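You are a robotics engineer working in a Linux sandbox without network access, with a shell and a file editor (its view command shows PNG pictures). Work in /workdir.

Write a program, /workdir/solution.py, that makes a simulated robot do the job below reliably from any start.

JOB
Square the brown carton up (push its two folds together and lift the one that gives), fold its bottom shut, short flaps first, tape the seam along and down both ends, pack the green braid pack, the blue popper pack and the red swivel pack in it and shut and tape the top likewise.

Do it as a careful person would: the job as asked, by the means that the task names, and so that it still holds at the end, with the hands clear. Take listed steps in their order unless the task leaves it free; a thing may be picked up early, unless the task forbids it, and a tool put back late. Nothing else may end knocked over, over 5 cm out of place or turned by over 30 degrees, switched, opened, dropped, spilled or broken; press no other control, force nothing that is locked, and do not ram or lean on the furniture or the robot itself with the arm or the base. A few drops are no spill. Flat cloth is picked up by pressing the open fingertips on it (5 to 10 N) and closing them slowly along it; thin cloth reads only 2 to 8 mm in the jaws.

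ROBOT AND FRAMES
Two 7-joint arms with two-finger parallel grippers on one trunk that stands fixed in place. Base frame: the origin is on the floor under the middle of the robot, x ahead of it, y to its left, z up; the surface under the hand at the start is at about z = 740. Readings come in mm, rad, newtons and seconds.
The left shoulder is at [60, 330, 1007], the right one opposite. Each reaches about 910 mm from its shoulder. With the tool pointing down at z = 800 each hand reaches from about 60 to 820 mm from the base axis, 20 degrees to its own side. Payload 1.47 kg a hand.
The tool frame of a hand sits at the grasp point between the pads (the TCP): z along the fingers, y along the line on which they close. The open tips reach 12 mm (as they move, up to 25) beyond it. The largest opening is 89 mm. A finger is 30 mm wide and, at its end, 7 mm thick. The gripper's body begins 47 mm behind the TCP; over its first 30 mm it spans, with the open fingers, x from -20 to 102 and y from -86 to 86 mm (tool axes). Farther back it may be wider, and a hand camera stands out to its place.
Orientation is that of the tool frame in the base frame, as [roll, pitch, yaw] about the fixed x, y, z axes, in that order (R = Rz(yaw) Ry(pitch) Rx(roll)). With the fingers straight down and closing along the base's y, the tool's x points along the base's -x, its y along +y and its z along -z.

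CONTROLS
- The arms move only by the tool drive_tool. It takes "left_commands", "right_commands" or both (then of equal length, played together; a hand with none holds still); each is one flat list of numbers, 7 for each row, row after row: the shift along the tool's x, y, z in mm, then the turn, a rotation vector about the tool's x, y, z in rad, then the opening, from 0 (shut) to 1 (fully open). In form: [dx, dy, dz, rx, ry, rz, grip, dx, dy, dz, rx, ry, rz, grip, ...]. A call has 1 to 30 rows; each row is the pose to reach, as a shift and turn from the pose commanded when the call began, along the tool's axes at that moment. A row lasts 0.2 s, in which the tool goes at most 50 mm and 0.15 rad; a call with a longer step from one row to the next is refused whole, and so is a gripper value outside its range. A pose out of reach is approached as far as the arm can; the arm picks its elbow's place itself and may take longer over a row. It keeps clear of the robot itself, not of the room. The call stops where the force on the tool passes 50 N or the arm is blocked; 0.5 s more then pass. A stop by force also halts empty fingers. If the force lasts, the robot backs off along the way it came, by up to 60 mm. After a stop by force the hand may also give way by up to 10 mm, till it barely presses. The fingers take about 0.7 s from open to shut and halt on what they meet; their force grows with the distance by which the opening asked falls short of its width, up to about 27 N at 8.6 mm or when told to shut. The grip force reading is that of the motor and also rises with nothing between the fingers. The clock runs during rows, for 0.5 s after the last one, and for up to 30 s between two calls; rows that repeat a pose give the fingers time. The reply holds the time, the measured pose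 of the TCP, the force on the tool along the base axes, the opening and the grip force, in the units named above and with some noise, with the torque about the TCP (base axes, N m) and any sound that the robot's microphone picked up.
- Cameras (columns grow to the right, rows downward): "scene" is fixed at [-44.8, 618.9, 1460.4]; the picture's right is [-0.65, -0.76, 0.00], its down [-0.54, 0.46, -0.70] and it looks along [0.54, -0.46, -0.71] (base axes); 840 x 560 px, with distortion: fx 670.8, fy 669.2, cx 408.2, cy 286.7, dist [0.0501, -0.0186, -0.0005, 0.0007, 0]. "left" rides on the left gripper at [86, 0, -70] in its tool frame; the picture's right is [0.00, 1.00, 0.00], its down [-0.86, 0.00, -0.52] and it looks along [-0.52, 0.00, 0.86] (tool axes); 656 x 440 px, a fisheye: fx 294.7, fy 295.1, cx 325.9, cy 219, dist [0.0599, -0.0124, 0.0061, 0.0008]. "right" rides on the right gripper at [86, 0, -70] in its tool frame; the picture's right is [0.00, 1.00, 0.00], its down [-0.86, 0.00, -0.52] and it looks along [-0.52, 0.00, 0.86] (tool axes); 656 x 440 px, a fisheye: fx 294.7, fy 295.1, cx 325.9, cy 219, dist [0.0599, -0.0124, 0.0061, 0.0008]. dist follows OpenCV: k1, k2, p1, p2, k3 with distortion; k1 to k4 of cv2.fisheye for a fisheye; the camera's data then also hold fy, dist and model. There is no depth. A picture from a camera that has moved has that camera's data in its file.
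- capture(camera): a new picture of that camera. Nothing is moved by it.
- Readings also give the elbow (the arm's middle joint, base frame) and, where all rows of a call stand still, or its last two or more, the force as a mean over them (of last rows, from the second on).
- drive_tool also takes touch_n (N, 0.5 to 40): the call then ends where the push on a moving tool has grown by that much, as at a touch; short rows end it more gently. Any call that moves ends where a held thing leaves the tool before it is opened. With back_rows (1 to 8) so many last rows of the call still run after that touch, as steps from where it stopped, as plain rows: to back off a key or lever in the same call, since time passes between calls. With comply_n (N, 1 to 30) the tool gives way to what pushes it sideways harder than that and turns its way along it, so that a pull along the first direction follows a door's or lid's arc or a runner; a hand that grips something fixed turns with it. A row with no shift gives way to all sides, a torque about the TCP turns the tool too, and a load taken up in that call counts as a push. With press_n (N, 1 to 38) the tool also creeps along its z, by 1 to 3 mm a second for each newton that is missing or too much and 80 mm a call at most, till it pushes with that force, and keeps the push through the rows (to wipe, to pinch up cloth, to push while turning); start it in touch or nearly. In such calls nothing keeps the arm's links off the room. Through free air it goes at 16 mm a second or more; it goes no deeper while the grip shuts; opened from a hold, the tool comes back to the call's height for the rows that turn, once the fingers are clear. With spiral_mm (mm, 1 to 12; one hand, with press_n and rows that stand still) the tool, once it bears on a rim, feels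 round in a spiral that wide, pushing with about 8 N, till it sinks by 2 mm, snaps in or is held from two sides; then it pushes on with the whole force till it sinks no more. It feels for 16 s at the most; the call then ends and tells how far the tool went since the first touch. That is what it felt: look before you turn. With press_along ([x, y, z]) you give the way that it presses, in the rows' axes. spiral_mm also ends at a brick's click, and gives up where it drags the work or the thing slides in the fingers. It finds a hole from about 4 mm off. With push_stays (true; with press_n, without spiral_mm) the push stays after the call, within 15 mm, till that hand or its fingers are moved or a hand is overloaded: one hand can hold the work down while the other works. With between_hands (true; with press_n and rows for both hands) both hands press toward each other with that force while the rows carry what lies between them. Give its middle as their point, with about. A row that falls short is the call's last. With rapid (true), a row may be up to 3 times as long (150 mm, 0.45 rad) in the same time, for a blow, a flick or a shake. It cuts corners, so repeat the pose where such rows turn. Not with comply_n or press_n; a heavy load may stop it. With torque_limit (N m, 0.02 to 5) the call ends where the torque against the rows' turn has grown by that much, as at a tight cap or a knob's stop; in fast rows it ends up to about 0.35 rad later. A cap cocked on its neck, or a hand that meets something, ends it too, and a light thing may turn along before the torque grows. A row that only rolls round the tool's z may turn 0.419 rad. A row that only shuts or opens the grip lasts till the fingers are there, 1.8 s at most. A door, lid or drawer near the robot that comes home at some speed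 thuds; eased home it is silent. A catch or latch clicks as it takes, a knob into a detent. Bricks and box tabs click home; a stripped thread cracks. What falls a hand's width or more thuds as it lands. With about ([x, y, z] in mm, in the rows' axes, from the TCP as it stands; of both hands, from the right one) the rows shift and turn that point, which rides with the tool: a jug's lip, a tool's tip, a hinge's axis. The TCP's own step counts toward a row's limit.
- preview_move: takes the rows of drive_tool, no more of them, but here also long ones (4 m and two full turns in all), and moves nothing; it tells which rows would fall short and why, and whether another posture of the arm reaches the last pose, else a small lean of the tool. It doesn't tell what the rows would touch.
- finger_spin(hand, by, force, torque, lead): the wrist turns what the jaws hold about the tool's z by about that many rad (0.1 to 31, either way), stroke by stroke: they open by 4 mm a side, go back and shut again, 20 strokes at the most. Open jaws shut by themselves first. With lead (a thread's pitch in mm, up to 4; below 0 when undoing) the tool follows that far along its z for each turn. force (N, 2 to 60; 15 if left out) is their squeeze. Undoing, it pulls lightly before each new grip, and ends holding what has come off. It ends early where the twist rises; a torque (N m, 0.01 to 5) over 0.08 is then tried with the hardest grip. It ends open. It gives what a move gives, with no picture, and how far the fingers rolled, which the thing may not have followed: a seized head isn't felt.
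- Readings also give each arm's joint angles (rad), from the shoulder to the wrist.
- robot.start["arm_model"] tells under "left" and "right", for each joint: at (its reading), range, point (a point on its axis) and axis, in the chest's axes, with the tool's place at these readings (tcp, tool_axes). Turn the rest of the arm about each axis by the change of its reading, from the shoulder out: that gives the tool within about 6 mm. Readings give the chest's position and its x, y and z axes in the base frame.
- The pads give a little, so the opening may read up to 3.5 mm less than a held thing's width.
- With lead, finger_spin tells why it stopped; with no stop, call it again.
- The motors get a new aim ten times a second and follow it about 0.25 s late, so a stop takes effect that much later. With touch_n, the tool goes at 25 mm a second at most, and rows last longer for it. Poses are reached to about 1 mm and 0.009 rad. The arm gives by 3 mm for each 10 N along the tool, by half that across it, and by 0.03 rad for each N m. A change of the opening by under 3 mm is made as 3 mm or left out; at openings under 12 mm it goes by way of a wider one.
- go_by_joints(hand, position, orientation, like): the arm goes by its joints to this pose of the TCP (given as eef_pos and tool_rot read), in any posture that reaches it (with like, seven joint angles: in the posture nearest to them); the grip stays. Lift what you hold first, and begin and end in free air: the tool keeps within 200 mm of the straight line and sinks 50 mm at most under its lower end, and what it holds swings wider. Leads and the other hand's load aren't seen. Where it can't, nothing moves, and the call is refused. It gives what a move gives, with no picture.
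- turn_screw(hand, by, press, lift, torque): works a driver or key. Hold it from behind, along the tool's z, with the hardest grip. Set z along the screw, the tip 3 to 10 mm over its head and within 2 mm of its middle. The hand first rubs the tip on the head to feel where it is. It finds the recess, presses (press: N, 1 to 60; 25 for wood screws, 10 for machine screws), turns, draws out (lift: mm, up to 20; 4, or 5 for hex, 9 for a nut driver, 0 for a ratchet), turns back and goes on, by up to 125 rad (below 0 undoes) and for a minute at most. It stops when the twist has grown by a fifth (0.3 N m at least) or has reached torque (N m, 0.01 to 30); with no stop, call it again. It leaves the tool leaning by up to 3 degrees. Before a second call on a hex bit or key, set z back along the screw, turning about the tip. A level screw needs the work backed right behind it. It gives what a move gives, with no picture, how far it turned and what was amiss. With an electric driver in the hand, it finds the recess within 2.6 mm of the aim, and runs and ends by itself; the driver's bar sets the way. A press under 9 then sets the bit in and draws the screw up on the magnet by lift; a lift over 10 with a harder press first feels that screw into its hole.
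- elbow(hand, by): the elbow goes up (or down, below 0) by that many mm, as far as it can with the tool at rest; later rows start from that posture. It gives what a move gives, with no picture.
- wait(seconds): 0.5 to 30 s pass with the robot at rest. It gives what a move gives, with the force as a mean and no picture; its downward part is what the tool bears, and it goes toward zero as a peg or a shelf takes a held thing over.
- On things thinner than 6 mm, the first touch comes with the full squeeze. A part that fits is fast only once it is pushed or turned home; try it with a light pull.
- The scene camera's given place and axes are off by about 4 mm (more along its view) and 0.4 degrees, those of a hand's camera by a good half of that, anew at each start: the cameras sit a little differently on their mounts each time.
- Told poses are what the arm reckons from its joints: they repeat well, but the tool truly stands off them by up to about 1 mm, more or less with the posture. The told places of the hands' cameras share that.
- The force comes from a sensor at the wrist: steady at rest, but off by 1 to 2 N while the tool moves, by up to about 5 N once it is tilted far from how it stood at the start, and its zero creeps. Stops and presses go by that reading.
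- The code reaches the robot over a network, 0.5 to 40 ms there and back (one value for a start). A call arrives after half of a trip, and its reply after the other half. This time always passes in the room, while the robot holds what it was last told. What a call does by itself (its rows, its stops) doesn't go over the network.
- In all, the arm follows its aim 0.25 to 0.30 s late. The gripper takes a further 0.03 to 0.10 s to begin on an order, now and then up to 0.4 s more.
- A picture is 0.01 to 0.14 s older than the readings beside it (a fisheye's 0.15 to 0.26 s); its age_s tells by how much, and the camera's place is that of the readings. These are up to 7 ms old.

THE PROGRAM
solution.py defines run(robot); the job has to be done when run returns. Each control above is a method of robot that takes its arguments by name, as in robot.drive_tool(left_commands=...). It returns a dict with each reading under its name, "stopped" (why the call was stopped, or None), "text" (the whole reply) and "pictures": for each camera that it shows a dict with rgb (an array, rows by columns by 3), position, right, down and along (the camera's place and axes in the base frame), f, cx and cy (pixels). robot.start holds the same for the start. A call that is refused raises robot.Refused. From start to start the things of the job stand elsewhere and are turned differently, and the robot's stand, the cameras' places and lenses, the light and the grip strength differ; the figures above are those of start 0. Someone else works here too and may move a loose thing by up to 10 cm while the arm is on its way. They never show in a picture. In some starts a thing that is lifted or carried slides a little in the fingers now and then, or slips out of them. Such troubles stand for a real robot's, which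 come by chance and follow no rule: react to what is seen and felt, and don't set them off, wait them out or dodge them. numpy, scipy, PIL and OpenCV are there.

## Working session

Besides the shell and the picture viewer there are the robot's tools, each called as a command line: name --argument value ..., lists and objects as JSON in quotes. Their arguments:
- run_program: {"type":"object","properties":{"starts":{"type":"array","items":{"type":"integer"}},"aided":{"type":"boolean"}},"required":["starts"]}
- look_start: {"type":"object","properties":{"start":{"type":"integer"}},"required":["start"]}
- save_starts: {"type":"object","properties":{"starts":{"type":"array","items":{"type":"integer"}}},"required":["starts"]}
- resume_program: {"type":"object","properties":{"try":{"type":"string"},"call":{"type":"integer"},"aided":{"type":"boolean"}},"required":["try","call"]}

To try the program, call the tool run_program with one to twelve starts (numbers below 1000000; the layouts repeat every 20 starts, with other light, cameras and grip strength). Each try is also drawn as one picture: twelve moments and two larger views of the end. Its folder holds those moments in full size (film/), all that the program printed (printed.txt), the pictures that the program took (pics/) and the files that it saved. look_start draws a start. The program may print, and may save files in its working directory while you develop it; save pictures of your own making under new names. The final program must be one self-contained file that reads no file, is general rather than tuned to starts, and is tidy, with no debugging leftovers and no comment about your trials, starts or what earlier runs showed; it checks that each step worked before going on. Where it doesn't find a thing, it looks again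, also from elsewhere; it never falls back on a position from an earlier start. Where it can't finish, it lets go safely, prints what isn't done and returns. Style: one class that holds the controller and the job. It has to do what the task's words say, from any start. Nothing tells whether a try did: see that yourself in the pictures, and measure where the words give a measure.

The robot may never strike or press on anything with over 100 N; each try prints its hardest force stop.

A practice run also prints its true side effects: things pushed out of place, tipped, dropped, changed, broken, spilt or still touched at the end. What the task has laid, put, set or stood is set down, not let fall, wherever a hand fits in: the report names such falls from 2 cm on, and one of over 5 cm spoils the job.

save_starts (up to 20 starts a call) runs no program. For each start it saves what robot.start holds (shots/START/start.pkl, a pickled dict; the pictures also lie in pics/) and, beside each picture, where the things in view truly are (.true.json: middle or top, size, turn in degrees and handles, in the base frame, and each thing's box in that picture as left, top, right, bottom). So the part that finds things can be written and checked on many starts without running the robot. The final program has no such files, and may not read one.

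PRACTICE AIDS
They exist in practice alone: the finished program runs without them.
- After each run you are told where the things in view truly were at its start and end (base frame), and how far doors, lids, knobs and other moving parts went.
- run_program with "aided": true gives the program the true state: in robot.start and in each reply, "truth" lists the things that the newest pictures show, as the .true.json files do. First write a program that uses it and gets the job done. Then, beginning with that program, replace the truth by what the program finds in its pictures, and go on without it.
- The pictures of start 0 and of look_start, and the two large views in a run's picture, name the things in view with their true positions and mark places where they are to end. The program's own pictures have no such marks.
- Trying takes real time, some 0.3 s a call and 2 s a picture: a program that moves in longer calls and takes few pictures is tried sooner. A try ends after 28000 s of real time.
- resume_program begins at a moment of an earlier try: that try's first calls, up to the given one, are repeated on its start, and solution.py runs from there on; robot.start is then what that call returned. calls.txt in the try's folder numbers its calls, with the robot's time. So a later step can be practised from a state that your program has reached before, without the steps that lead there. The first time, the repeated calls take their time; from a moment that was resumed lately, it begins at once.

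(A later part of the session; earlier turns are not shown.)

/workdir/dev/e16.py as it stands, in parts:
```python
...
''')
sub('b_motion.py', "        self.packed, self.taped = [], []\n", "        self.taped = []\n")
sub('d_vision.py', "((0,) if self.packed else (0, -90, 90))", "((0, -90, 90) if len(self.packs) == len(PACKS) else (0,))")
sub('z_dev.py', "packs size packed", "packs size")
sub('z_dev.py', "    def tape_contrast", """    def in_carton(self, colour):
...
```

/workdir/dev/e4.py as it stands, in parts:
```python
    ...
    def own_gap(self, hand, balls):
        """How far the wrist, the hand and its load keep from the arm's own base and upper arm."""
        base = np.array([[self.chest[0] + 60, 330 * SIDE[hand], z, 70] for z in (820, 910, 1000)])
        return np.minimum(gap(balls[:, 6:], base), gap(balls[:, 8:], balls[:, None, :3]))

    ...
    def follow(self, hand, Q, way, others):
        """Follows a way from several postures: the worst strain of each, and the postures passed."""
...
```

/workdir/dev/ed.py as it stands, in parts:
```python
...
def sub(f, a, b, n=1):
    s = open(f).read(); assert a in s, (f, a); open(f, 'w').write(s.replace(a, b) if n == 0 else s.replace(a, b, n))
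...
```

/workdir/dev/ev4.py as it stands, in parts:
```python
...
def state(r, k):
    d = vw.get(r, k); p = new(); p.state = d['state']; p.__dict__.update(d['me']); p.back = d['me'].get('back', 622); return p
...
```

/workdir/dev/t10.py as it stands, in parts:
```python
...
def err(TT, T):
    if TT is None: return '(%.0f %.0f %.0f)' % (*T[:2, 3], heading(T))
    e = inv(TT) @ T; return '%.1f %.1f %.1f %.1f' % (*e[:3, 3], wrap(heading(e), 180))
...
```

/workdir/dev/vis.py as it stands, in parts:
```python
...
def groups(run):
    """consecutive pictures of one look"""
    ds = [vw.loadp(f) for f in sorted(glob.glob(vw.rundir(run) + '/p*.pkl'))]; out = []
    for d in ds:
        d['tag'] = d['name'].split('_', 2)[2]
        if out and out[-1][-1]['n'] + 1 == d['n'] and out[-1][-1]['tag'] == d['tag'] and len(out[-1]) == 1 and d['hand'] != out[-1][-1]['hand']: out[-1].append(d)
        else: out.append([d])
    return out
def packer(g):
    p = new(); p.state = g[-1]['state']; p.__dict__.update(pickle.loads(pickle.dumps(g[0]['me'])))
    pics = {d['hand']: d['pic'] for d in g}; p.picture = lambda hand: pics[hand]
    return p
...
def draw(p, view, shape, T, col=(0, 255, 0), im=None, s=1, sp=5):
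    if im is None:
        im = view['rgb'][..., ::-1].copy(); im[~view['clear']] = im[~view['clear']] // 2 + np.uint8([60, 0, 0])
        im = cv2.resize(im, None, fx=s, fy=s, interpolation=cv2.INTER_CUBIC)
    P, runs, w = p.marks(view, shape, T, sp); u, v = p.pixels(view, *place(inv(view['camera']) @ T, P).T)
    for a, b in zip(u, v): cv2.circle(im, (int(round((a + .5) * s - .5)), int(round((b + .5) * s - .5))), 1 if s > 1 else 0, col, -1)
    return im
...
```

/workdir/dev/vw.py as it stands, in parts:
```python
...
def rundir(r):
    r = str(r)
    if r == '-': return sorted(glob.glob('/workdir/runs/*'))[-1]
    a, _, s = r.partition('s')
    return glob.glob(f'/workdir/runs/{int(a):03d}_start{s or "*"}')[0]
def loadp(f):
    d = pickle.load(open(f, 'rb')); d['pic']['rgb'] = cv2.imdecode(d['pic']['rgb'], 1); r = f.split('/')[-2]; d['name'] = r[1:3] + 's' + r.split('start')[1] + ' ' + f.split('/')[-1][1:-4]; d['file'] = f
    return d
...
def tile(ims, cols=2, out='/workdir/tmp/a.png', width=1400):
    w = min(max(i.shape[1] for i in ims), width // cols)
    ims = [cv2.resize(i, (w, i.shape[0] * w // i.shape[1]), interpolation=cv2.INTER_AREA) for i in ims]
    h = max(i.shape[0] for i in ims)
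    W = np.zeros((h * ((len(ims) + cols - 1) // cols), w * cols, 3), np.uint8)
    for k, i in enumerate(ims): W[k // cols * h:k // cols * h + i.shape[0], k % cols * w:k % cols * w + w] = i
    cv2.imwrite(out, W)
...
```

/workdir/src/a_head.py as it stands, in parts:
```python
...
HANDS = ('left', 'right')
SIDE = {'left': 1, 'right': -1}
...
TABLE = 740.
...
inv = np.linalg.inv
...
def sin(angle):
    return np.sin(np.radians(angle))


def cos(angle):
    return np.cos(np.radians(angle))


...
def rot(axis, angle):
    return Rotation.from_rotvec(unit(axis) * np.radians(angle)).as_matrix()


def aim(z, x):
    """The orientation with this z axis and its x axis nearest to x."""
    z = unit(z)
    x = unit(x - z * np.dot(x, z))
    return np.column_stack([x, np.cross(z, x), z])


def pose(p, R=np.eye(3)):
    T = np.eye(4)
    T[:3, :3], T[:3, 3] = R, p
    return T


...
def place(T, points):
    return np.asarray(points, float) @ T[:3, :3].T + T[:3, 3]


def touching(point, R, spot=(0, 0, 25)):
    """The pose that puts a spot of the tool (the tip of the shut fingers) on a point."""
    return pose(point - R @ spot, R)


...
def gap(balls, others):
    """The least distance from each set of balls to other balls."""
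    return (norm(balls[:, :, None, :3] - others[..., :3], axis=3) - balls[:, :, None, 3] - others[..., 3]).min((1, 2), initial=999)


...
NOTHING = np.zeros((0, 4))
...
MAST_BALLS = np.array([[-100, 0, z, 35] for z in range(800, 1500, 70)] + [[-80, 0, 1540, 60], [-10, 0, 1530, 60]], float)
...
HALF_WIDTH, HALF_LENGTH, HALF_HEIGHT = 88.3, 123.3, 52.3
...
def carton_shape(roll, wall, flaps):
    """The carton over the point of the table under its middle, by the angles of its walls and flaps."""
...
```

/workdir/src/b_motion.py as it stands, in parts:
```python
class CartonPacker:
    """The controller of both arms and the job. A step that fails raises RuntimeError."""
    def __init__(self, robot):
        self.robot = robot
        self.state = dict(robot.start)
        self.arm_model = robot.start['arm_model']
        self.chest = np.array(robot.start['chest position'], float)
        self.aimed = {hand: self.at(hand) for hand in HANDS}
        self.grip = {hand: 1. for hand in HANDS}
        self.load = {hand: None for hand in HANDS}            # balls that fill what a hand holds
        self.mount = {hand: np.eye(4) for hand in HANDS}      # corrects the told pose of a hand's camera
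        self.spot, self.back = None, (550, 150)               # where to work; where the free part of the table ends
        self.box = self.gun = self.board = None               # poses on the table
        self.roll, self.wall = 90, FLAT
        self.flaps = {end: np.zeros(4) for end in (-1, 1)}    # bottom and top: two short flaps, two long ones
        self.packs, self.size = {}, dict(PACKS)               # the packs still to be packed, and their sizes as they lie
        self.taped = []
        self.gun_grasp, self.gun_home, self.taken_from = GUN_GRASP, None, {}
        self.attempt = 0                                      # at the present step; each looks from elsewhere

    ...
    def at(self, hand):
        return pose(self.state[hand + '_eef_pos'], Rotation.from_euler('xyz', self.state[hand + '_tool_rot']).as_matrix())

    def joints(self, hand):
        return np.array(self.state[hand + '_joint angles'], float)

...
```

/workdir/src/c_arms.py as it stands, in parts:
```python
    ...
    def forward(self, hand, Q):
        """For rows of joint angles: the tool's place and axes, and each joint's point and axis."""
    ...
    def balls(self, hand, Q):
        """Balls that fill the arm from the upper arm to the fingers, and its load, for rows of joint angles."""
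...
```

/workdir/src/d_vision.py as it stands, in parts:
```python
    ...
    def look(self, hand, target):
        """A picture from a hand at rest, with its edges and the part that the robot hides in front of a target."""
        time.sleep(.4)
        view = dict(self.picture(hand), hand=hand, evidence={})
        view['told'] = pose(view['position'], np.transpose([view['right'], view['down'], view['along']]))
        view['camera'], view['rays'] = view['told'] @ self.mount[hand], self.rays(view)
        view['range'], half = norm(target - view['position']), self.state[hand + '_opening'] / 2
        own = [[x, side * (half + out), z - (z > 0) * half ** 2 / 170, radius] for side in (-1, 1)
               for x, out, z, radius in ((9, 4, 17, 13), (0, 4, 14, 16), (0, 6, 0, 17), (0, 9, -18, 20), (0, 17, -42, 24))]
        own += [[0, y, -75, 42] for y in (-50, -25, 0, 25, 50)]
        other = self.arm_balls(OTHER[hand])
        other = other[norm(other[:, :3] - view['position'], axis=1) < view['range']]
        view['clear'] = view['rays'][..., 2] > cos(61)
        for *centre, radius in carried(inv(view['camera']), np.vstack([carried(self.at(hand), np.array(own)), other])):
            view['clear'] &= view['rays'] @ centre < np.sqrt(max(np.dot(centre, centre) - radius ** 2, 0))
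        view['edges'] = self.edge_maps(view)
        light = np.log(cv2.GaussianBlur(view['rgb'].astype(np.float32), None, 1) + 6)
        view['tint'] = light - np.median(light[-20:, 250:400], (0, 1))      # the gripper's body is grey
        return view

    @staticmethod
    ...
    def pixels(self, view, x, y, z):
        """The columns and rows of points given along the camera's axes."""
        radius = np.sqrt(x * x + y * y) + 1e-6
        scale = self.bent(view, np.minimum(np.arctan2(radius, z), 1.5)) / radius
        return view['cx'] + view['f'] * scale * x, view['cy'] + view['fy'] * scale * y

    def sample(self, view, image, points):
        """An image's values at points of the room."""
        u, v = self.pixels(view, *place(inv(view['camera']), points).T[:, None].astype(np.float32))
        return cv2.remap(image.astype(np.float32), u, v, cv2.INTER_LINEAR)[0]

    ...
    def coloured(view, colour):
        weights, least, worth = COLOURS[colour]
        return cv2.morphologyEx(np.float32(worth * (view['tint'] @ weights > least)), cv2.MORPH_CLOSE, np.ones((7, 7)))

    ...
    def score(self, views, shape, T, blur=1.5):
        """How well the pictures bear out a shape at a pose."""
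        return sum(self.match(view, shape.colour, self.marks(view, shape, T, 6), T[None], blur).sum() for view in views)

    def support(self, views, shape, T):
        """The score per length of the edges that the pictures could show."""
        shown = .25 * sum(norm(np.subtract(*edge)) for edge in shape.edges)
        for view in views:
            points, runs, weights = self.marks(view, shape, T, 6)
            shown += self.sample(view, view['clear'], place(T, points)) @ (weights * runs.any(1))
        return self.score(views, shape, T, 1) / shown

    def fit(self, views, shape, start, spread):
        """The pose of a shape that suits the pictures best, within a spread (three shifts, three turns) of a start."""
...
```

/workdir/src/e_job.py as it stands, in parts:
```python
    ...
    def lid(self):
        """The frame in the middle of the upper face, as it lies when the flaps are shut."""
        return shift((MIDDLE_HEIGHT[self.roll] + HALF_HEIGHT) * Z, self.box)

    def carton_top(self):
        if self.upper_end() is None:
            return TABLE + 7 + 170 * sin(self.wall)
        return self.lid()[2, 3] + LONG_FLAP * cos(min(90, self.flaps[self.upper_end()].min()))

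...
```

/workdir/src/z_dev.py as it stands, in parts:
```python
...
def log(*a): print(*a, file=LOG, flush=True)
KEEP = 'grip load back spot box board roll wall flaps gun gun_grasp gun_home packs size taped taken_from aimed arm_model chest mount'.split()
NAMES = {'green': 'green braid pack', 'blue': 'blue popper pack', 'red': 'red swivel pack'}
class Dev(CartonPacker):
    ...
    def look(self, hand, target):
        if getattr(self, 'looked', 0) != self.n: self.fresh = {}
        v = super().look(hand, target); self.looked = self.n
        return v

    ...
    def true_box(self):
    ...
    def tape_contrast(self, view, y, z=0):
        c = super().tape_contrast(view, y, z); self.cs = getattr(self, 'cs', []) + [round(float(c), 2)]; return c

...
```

```bash
cd /workdir/dev; grep -B45 -m1 "FAILED" ../runs/041_start15/log.txt | head -n 16 | cut -c1-140; sed -n '/packing the red pack call/,/FAILED/p' ../runs/041_start15/log.txt | grep "seek red\|travel:\|grasp" | cut -c1-120; python3 vw.py 2 41s7:44 97 41s15:73 89 90 91
```

```text
   seek board 0 [524, -315, 740] 7 sup 0.147 err 1.6 0.3 0.0 -0.5
   seek blue pack 0 [515, -345, 754] 6 sup 0.360 err -0.4 -0.0 0.0 -0.5
   seek red pack 0 [534, -406, 754] 8 sup 0.293 err -0.6 -0.6 0.0 -0.4
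   room 17
527 787s dr approach/look:1328 R[492, -347, 924] f[0.3, 0.3, 0.1] o55  
528 788s dr free_pack/set_grip:291 R[492, -347, 924] f[0.2, 0.2, 0.2] o18  
530 789s dr travel/travel:338 R[514, -345, 985] f[0.2, 0.4, 0.0] o18  
   seek board 0 [523, -315, 740] 7 sup 0.146 err 1.2 0.4 0.0 -0.8
   seek blue pack 0 [514, -345, 754] 6 sup 0.263 err -0.8 0.3 0.0 -0.5
   seek red pack 0 [533, -405, 754] 8 sup 0.287 err -0.6 -0.4 0.0 -0.2
   room 17
532 793s dr free_pack/drag:408 R[513, -344, 824] f[0.1, 0.4, 0.1] o18  
533 795s dr drag/push:301 R[514, -345, 811] f[-0.4, 0.3, 0.1] o18  stopped in row 7 (right hand): touch
534 796s dr drag/push:308 R[514, -345, 811] f[-5.5, 0.1, 12.1] o18  
535 797s dr drag/push:308 R[514, -345, 811] f[-3.6, 0.0, 8.0] o18  
536 798s dr free_pack/drag:411 R[513, -337, 811] f[-0.2, -3.7, 6.2] o18  
613 915s dr travel/travel:338 R[562, -399, 941] f[0.0, 0.3, 0.2] o39  
   seek red pack 0 [553, -411, 754] 9 sup 0.216 VISBAD err 17.9 -8.6 0.0 0.6
616 918s dr travel/travel:338 R[580, -407, 937] f[0.0, 0.2, 0.3] o39  
   seek red pack 0 [534, -415, 754] 8 sup 0.223 VISBAD err -0.9 -10.0 0.0 -0.4
619 921s dr travel/travel:338 R[562, -411, 938] f[-0.3, 0.3, 0.1] o39  
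   seek red pack 0 [554, -412, 754] 9 sup 0.225 VISBAD err 18.5 -9.8 0.0 0.6
622 924s dr travel/travel:338 R[582, -409, 939] f[0.1, 0.3, 0.3] o39  
   seek red pack 0 [534, -415, 754] 7 sup 0.215 VISBAD err -1.3 -10.2 0.0 -1.0
```

View /workdir/tmp/a.png

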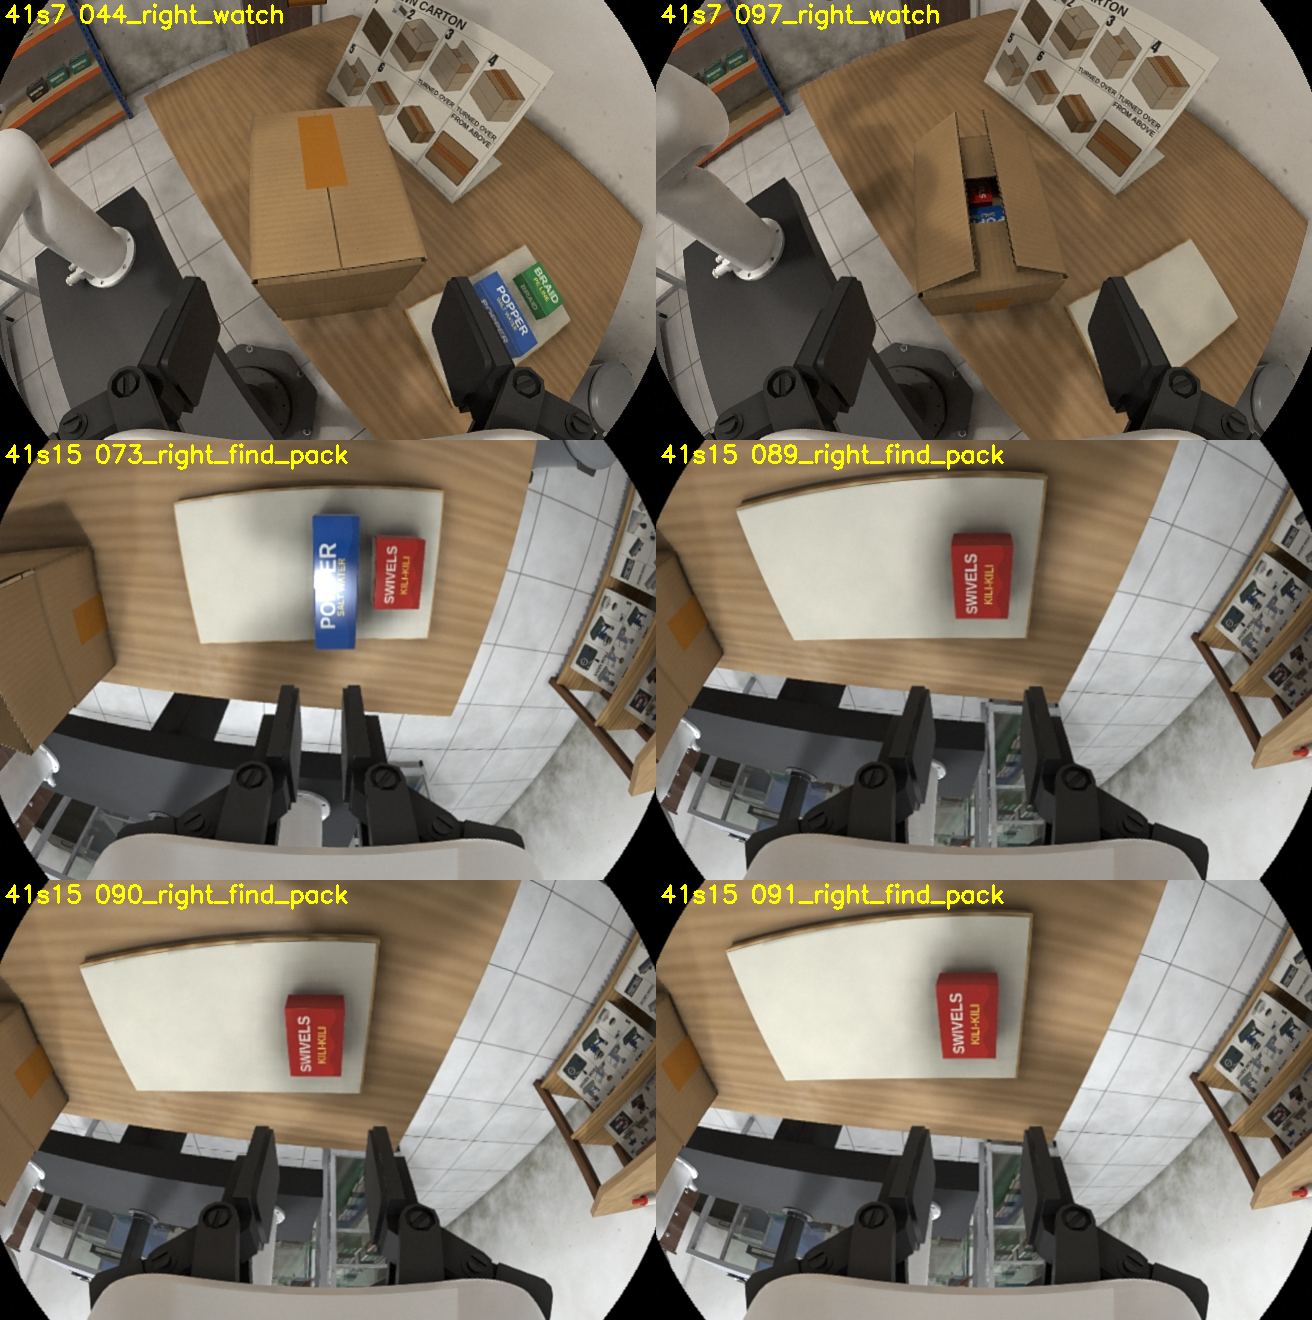

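```bash
cd /workdir/dev; cat > t14.py <<'EOF'
from t10 import *
ims = []
for run, k in (('41s7', 44), ('41s7', 97)):
    d = vw.get(run, k); p = packer([d]); v = p.look('right', np.append(p.box[:2, 3], (TABLE + 2 * p.carton_top()) / 3)); sh = carton_shape(p.roll, p.wall, p.flaps)
    TT = true_box([d], p.roll, p.wall, p.flaps)[0]
    T = p.fit([v], sh, p.box, (12, 12, 0, 0, 0, 4)); print(p.flaps, err(TT, T), p.support([v], sh, T), p.score([v], sh, T), 'tint', p.sample(v, v['tint'] @ [1, 0, -1], place(p.lid(), [[50, 0, 0], [-50, 0, 0], [0, -124, -30]])), np.median(v['rgb'][-20:, 250:400], (0, 1)))
    ims += [draw(p, v, sh, T, sp=4), np.dstack([p.coloured(v, 'brown') * 255] * 3).astype(np.uint8)]
for g in groups('41s14'):
    if g[0]['tag'] == 'watch' and 'is_taped' in g[0]['who']:
        p = packer(g); v = p.look('left', p.lid()[:3, 3]); im = v['rgb'][..., ::-1].copy()
        P = [[x * s, HALF_LENGTH, -24 + st] for x in (5, 11, 42, 50) for s in (-1, 1) for st in range(-6, 7, 2)]
        for a, b in zip(*p.pixels(v, *place(inv(v['camera']) @ p.lid(), P).T)): im[int(round(b)), int(round(a))] = (0, 255, 0)
        ims.append(cv2.resize(im[160:380, 164:492], None, fx=2, fy=2)); print(g[0]['name'], p.tape_contrast(v, HALF_LENGTH, -24))
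vw.tile(ims)
EOF
OMP_NUM_THREADS=1 python3 t14.py
```

```text
{-1: array([90., 90., 90., 90.]), 1: array([0., 0., 0., 0.])} 0.1 -0.2 0.0 -0.3 0.028872209979930875 55.48238747218832 tint [0.19774479 0.18502882 0.22646783] [91. 80. 59.]
{-1: array([90., 90., 90., 90.]), 1: array([88., 88., 51., 54.])} -0.1 0.9 0.0 -0.4 0.047785420172713984 125.40600739413385 tint [0.22586097 0.22665372 0.25185663] [89. 80. 58.]
```

View /workdir/tmp/a.png

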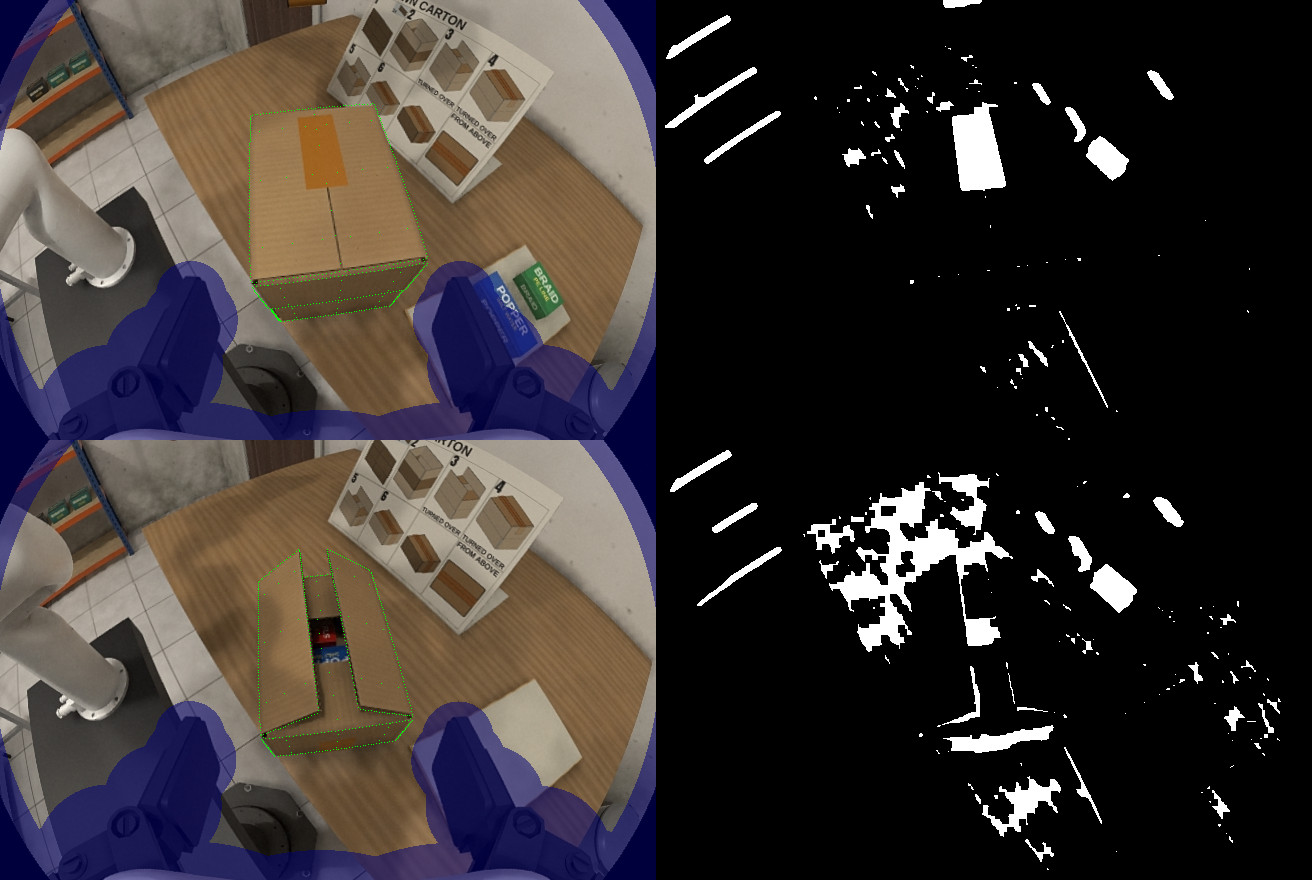

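```bash
cd /workdir/dev; cat > t15.py <<'EOF'
from t10 import *
def light(d): return np.log(cv2.GaussianBlur(d['pic']['rgb'].astype(np.float32), None, 1) + 6)
def neutral(L):
    L = L[::3, 110:-110:3].reshape(-1, 3); L = L[L.sum(1) > np.median(L.sum(1))]
    w = L @ [1, 0, -1]; lo, hi = np.percentile(w, (5, 25)); return np.median(L[(lo < w) & (w < hi)], 0)
for run in ('40s0', '40s10', '40s11', '41s12', '41s14', '41s15', '41s7', '41s18', '37s3', '35s1'):
    fs = sorted(glob.glob(vw.rundir(run) + '/p*.pkl'))
    for hand in HANDS:
        ds = [vw.loadp(f) for f in fs if f'_{hand}_' in f]
        sv = [neutral(light(d)) for d in ds if 'survey' in d['name']][:4]
        old = [np.median(light(d)[-20:, 250:400], (0, 1)) @ [1, 0, -1] for d in ds]
        lid = []
        for d in ds:
            if 'watch' in d['name'] and d['me']['roll'] != 90:
                p = packer([d]); v = dict(d['pic']); v['camera'] = pose(v['position'], np.transpose([v['right'], v['down'], v['along']]))
                lid.append(np.median(p.sample(v, (light(d) - sv[0]) @ [1, 0, -1], place(p.lid(), [[x, SIDE[hand] * 123, z] for x in (-60, -45, 45, 60) for z in (-15, -30, -45)]))))
        print(run, hand[0], 'survey r-b', np.round([s @ [1, 0, -1] for s in sv], 2), 'g', np.round([s @ [-.6, 1, -.4] for s in sv], 2), 'old', np.round(np.percentile(old, (0, 50, 100)), 2), 'wall', np.round(np.percentile(lid, (0, 50, 100)), 2))
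EOF
OMP_NUM_THREADS=1 python3 t15.py
```

```text
40s0 l survey r-b [0.06 0.06 0.06 0.06] g [0. 0. 0. 0.] old [0.   0.07 0.28] wall [0.58 0.6  0.61]
40s0 r survey r-b [0.01 0.01 0.01 0.02] g [ 0.  0. -0.  0.] old [-0.02  0.05  0.16] wall [0.54 0.57 0.6 ]
40s10 l survey r-b [0.02 0.01 0.02 0.02] g [-0. -0.  0. -0.] old [-0.01  0.02  0.25] wall [0.59 0.64 0.67]
40s10 r survey r-b [-0.07 -0.07 -0.07 -0.07] g [0.02 0.02 0.02 0.02] old [-0.09 -0.03  0.11] wall [0.51 0.54 0.58]
40s11 l survey r-b [-0.02 -0.02 -0.02 -0.02] g [0.01 0.01 0.01 0.01] old [-0.04 -0.01  0.21] wall [0.59 0.63 0.66]
40s11 r survey r-b [-0.02 -0.03 -0.03 -0.02] g [-0.01 -0.01 -0.01 -0.01] old [-0.01  0.05  0.26] wall [0.49 0.52 0.55]
41s12 l survey r-b [0.15 0.13 0.15 0.14] g [0.01 0.01 0.01 0.01] old [0.18 0.37 0.58] wall [0.57 0.62 0.65]
41s12 r survey r-b [-0.01 -0.03 -0.02 -0.02] g [0.03 0.03 0.03 0.03] old [-0.05  0.01  0.15] wall [0.49 0.53 0.56]
41s14 l survey r-b [0.06 0.08 0.08 0.08] g [-0.01 -0.02 -0.02 -0.01] old [0.05 0.08 0.32] wall [0.63 0.65 0.71]
41s14 r survey r-b [0.04 0.04 0.04 0.04] g [0. 0. 0. 0.] old [0.03 0.07 0.2 ] wall [0.51 0.55 0.58]
41s15 l survey r-b [0.03 0.03 0.03 0.03] g [0.01 0.01 0.01 0.01] old [0.01 0.06 0.27] wall [0.58 0.62 0.69]
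41s15 r survey r-b [-0.01 -0.02 -0.01 -0.01] g [0.01 0.01 0.01 0.01] old [-0.04  0.04  0.16] wall [0.51 0.54 0.57]
41s7 l survey r-b [0.12 0.12 0.12 0.12] g [-0.   -0.01 -0.01 -0.01] old [0.07 0.14 0.36] wall [0.59 0.65 0.68]
41s7 r survey r-b [0.13 0.1  0.11 0.1 ] g [-0.  0.  0.  0.] old [0.06 0.19 0.65] wall [0.49 0.52 0.54]
41s18 l survey r-b [ 0.   -0.01  0.    0.  ] g [-0.02 -0.02 -0.02 -0.02] old [-0.03  0.01  0.23] wall [0.56 0.62 0.65]
41s18 r survey r-b [ 0.01 -0.    0.    0.01] g [-0.01 -0.01 -0.01 -0.01] old [-0.02  0.04  0.17] wall [0.5  0.52 0.55]
37s3 l survey r-b [0.03 0.01 0.02 0.02] g [-0.02 -0.02 -0.02 -0.02] old [-0.01  0.1   0.27] wall [0.57 0.59 0.6 ]
37s3 r survey r-b [0.04 0.02 0.02 0.02] g [-0.02 -0.02 -0.02 -0.02] old [-0.01  0.    0.15] wall [0.5  0.51 0.54]
35s1 l survey r-b [0.03 0.04 0.04 0.04] g [-0. -0. -0. -0.] old [0.01 0.03 0.26] wall [0.59 0.64 0.68]
35s1 r survey r-b [0.04 0.03 0.03 0.03] g [-0.01 -0.01 -0.01 -0.01] old [0.02 0.05 0.19] wall [0.49 0.52 0.55]
```

```bash
cd /workdir/dev; cat > e17.py <<'EOF'
from ed import *
sub('d_vision.py', """        view['tint'] = light - np.median(light[-20:, 250:400], (0, 1))      # the gripper's body is grey
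        return view
""", """        view['tint'] = light - self.white.setdefault(hand, self.neutral(light))
        return view

    @staticmethod
    def neutral(light):
        \"\"\"A camera's colour cast, from a wide view: its bright parts that are least brown are floor and walls.\"\"\"
        light = light[::3, 110:-110:3].reshape(-1, 3)
        light = light[light.sum(1) > np.median(light.sum(1))]
        order = np.argsort(light @ [1, 0, -1])
        return np.median(light[order[len(order) // 20:len(order) // 4]], 0)
""")
sub('b_motion.py', "        self.spot, self.back", "        self.white = {}                                       # how a hand's camera shows white\n        self.spot, self.back")
sub('z_dev.py', "chest mount'", "chest mount white'")
EOF
python3 e17.py
cat >> vis.py <<'EOF'
_packer = packer; _white = {}
def white_of(folder):
    if folder not in _white:
        ds = [vw.loadp(sorted(glob.glob(f'{folder}/p*_{h}_*.pkl'))[0]) for h in HANDS]
        _white[folder] = {d['hand']: CartonPacker.neutral(np.log(cv2.GaussianBlur(d['pic']['rgb'].astype(np.float32), None, 1) + 6)) for d in ds}
    return _white[folder]
def packer(g):
    p = _packer(g)
    if not p.white: p.white = dict(white_of(os.path.dirname(g[0]['file'])))
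    return p
EOF
cat > t14.py <<'EOF'
from t10 import *
ims = []
for run in ('41s14', '41s12'):
  for g in groups(run):
    if g[0]['tag'] == 'watch' and len(g) == 2 and g[0]['step'].startswith('taping'):
        p = packer(g); v = p.look('left', p.lid()[:3, 3]); im = v['rgb'][..., ::-1].copy()
        P = [[x * s, HALF_LENGTH, -24 + st] for x in (5, 11, 42, 50) for s in (-1, 1) for st in range(-6, 7, 2)]
        for a, b in zip(*p.pixels(v, *place(inv(v['camera']) @ p.lid(), P).T)): im[int(round(b)), int(round(a))] = (0, 255, 0)
        ims.append(cv2.resize(im[170:330, 164:492], None, fx=2, fy=2)); print(g[0]['name'], p.tape_contrast(v, HALF_LENGTH, -24))
vw.tile(ims[:2])
g = [g for g in groups('41s0') if g[-1]['n'] == 340][0]; p = packer(g); q = p.joints('right')[None]; print(np.degrees(q).round(), p.state['right_elbow'], np.degrees(p.joints('left')).round())
T = p.at('right'); D = np.array([357, 71, 883]) - T[:3, 3]
def clamp(hand, height, gap):
    side = SIDE[hand]; point = rot(Y, 180) @ [0, side * (HALF_LENGTH + gap), 0] + height * Z
    return p.box @ touching(point, rot(Y, -45) @ aim([0, -side * cos(55), -sin(55)], -Z), (-15, 0, 21))
c, passed = p.follow('right', q, [T, clamp('right', 186, 30), clamp('right', 136, 22), clamp('right', 136, 12)], NOTHING); Q = passed[:, -1]; b = p.balls('right', Q)
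print(c, np.degrees(Q).round(), p.forward('right', Q)[0].round(), 'mast', gap(b, MAST_BALLS), 'own', p.own_gap('right', b)); print(b[0].round())
EOF
OMP_NUM_THREADS=1 python3 t14.py; grep -h "near the robot" ../runs/*/log.txt | cut -c1-200 | tail -n 5
```

```text
41s14 042_left_watch 0.041259885
41s12 045_left_watch 0.34950864
41s12 098_left_watch 0.53932583
[[  4. -41.  55. 153.  42.  19. 137.]] [-115.0, -300.1, 1245.9] [ -2.  13. -28. 103.  43.  88.  14.]
[1.75051443] [[-34. -48. 107. 148.  37. -10. 154.]] [[361.  70. 882.]] mast [-0.08752167] own [158.88744395]
[[  -3. -287. 1076.   62.]
 [ -65. -245. 1146.   62.]
 [ -99. -161. 1194.   68.]
 [ -54.  -77. 1165.   56.]
 [   3.  -67. 1110.   52.]
 [  54.  -58. 1063.   52.]
 [ 100.  -50. 1018.   55.]
 [ 147.  -41.  974.   55.]
 [ 169.   10. 1025.   50.]
 [ 217.   25.  989.   42.]
 [ 268.   41.  952.   48.]
 [ 289.   62.  903.   32.]
 [ 324.   44.  942.   32.]
 [ 296.  -32.  893.   20.]
 [ 285.   84.  956.   22.]
 [ 370.   61.  903.   20.]
 [ 341.   76.  870.   20.]]
342 545s dr turn_to/carry:1012 L[510, 350, 883] f[-0.8, 0.3, 0.6] o49 R[357, 71, 883] f[-1.0, -0.3, 0.3] o49  stopped in row 4 (right hand): the arm was blocked (arm near the robot's body); the comman
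FAILED standing it upright a move was stopped: stopped in row 4 (right hand): the arm was blocked (arm near the robot's body); the commanded pose is now the measured one
```

View /workdir/tmp/a.png

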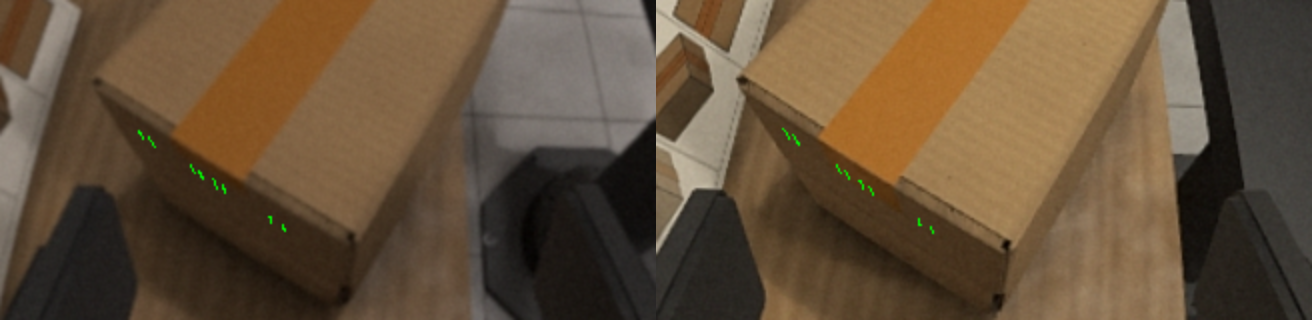

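```bash
cd /workdir/dev; cat > ends.py <<'EOF'
"""ends.py RUNS: rectified end walls (left, right) after each taping; ticks every 10 mm"""
from t10 import *
import sys
rows = []
for run in sys.argv[1:]:
  row = []; last = {}
  for g in groups(run):
    if g[0]['tag'] == 'watch' and len(g) == 2 and g[0]['step'].startswith('taping'): last[g[0]['step']] = g
  for g in last.values():
    p = packer(g); views = [p.look(h, p.lid()[:3, 3]) for h in HANDS]; p.box = p.fit(views, carton_shape(p.roll, 90, p.flaps), p.box, (12, 12, 0, 0, 0, 4))
    for v in views:
        zs, xs = np.mgrid[15:-105:-.8, -60:60:.8]; P = np.stack([xs, np.full_like(xs, SIDE[v['hand']] * HALF_LENGTH), zs], -1).reshape(-1, 3)
        im = np.stack([np.concatenate([p.sample(v, v['rgb'][..., c], place(p.lid(), P[k:k + 20000])) for k in range(0, len(P), 20000)]) for c in (2, 1, 0)], -1).reshape(*xs.shape, 3)
        im = np.clip(im * 130 / np.median(im[40:, :, 2]), 0, 255).astype(np.uint8)
        for z in range(0, 100, 10): im[int((15 + z) / .8), :8 if z % 50 else 20] = 255
        cv2.putText(im, run + v['hand'][0], (50, 145), 0, .45, (255, 255, 255), 1); row.append(im)
  rows.append(np.hstack(row + [row[0] * 0] * (4 - len(row))))
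rows += [rows[0] * 0] * (len(rows) % 2)
cv2.imwrite('/workdir/tmp/a.png', np.vstack([np.hstack(rows[k:k + 2]) for k in range(0, len(rows), 2)]))
EOF
OMP_NUM_THREADS=1 python3 ends.py 41s0 41s12 41s14 41s15 41s7 41s18 40s10 40s11; grep -A14 "lay_strip/push" ../runs/041_start14/log.txt | grep "lay_strip" | cut -c1-150 | tail -n 14
```

```text
264 431s dr lay_strip/push:301 L[436, -7, 1069] f[-1.0, -0.9, -3.5] o22 R[570, 29, 954] f[-2.8, -3.6, 19.4] o60  stopped in row 9 (left hand): touch
265 432s dr lay_strip/push:308 L[438, -4, 1069] f[-2.6, -3.7, -3.1] o22 R[570, 29, 954] f[-2.5, -3.6, 19.2] o60  heard: rip
266 437s dr tape/lay_strip:1262 L[454, 29, 1132] f[-0.7, -0.7, 4.2] o22 R[570, 29, 954] f[-2.5, -3.6, 19.1] o60  heard: rip, rip
267 442s dr tape/lay_strip:1266 L[508, 125, 1132] f[-0.7, -0.5, 1.8] o22 R[570, 29, 954] f[-2.6, -3.8, 19.3] o60  heard: rip, rip, rip
268 448s dr tape/lay_strip:1266 L[570, 235, 1115] f[-0.1, -0.8, 0.1] o22 R[571, 29, 954] f[-2.9, -4.1, 19.7] o60  heard: rip, rip, rip, rip
269 454s dr tape/lay_strip:1266 L[629, 341, 1078] f[-0.4, -0.1, 0.4] o22 R[571, 29, 954] f[-2.3, -3.4, 19.1] o60  heard: rip, rip, rip
270 456s dr tape/lay_strip:1266 L[646, 371, 1062] f[-0.7, -0.2, 1.4] o22 R[571, 29, 954] f[-2.8, -3.9, 19.5] o60  heard: rip
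271 459s dr tape/lay_strip:1267 L[659, 395, 1046] f[-0.3, 0.2, -3.9] o22 R[571, 29, 953] f[-2.6, -3.5, 19.2] o60  
272 461s dr lay_strip/push:301 L[655, 387, 1046] f[-0.3, -0.1, -4.0] o22 R[571, 29, 953] f[-2.7, -3.6, 19.5] o60  heard: rip | stopped in row 6 (left 
273 462s dr lay_strip/push:308 L[653, 387, 1047] f[1.9, 3.9, -4.3] o22 R[571, 29, 953] f[-2.7, -3.7, 19.5] o60  
274 463s dr lay_strip/push:308 L[652, 386, 1047] f[2.2, 5.3, -3.4] o22 R[571, 29, 953] f[-2.7, -3.7, 19.4] o60  
275 466s dr tape/lay_strip:1271 L[655, 397, 1017] f[8.7, 17.8, 15.2] o25 R[571, 26, 954] f[-3.5, -7.6, 20.2] o61 <w90 90,90,90,90 [469, 159, 876] -29/
276 468s dr tape/lay_strip:1272 L[664, 402, 1004] f[-0.5, -0.1, -4.1] o22 R[571, 26, 954] f[-3.8, -7.2, 20.3] o60 <w90 90,90,90,90 [468, 160, 876] -29
277 472s dr tape/lay_strip:1274 L[666, 402, 1197] f[-0.6, 0.3, -4.1] o22 R[571, 26, 954] f[-3.7, -6.7, 20.1] o60  heard: snap
```

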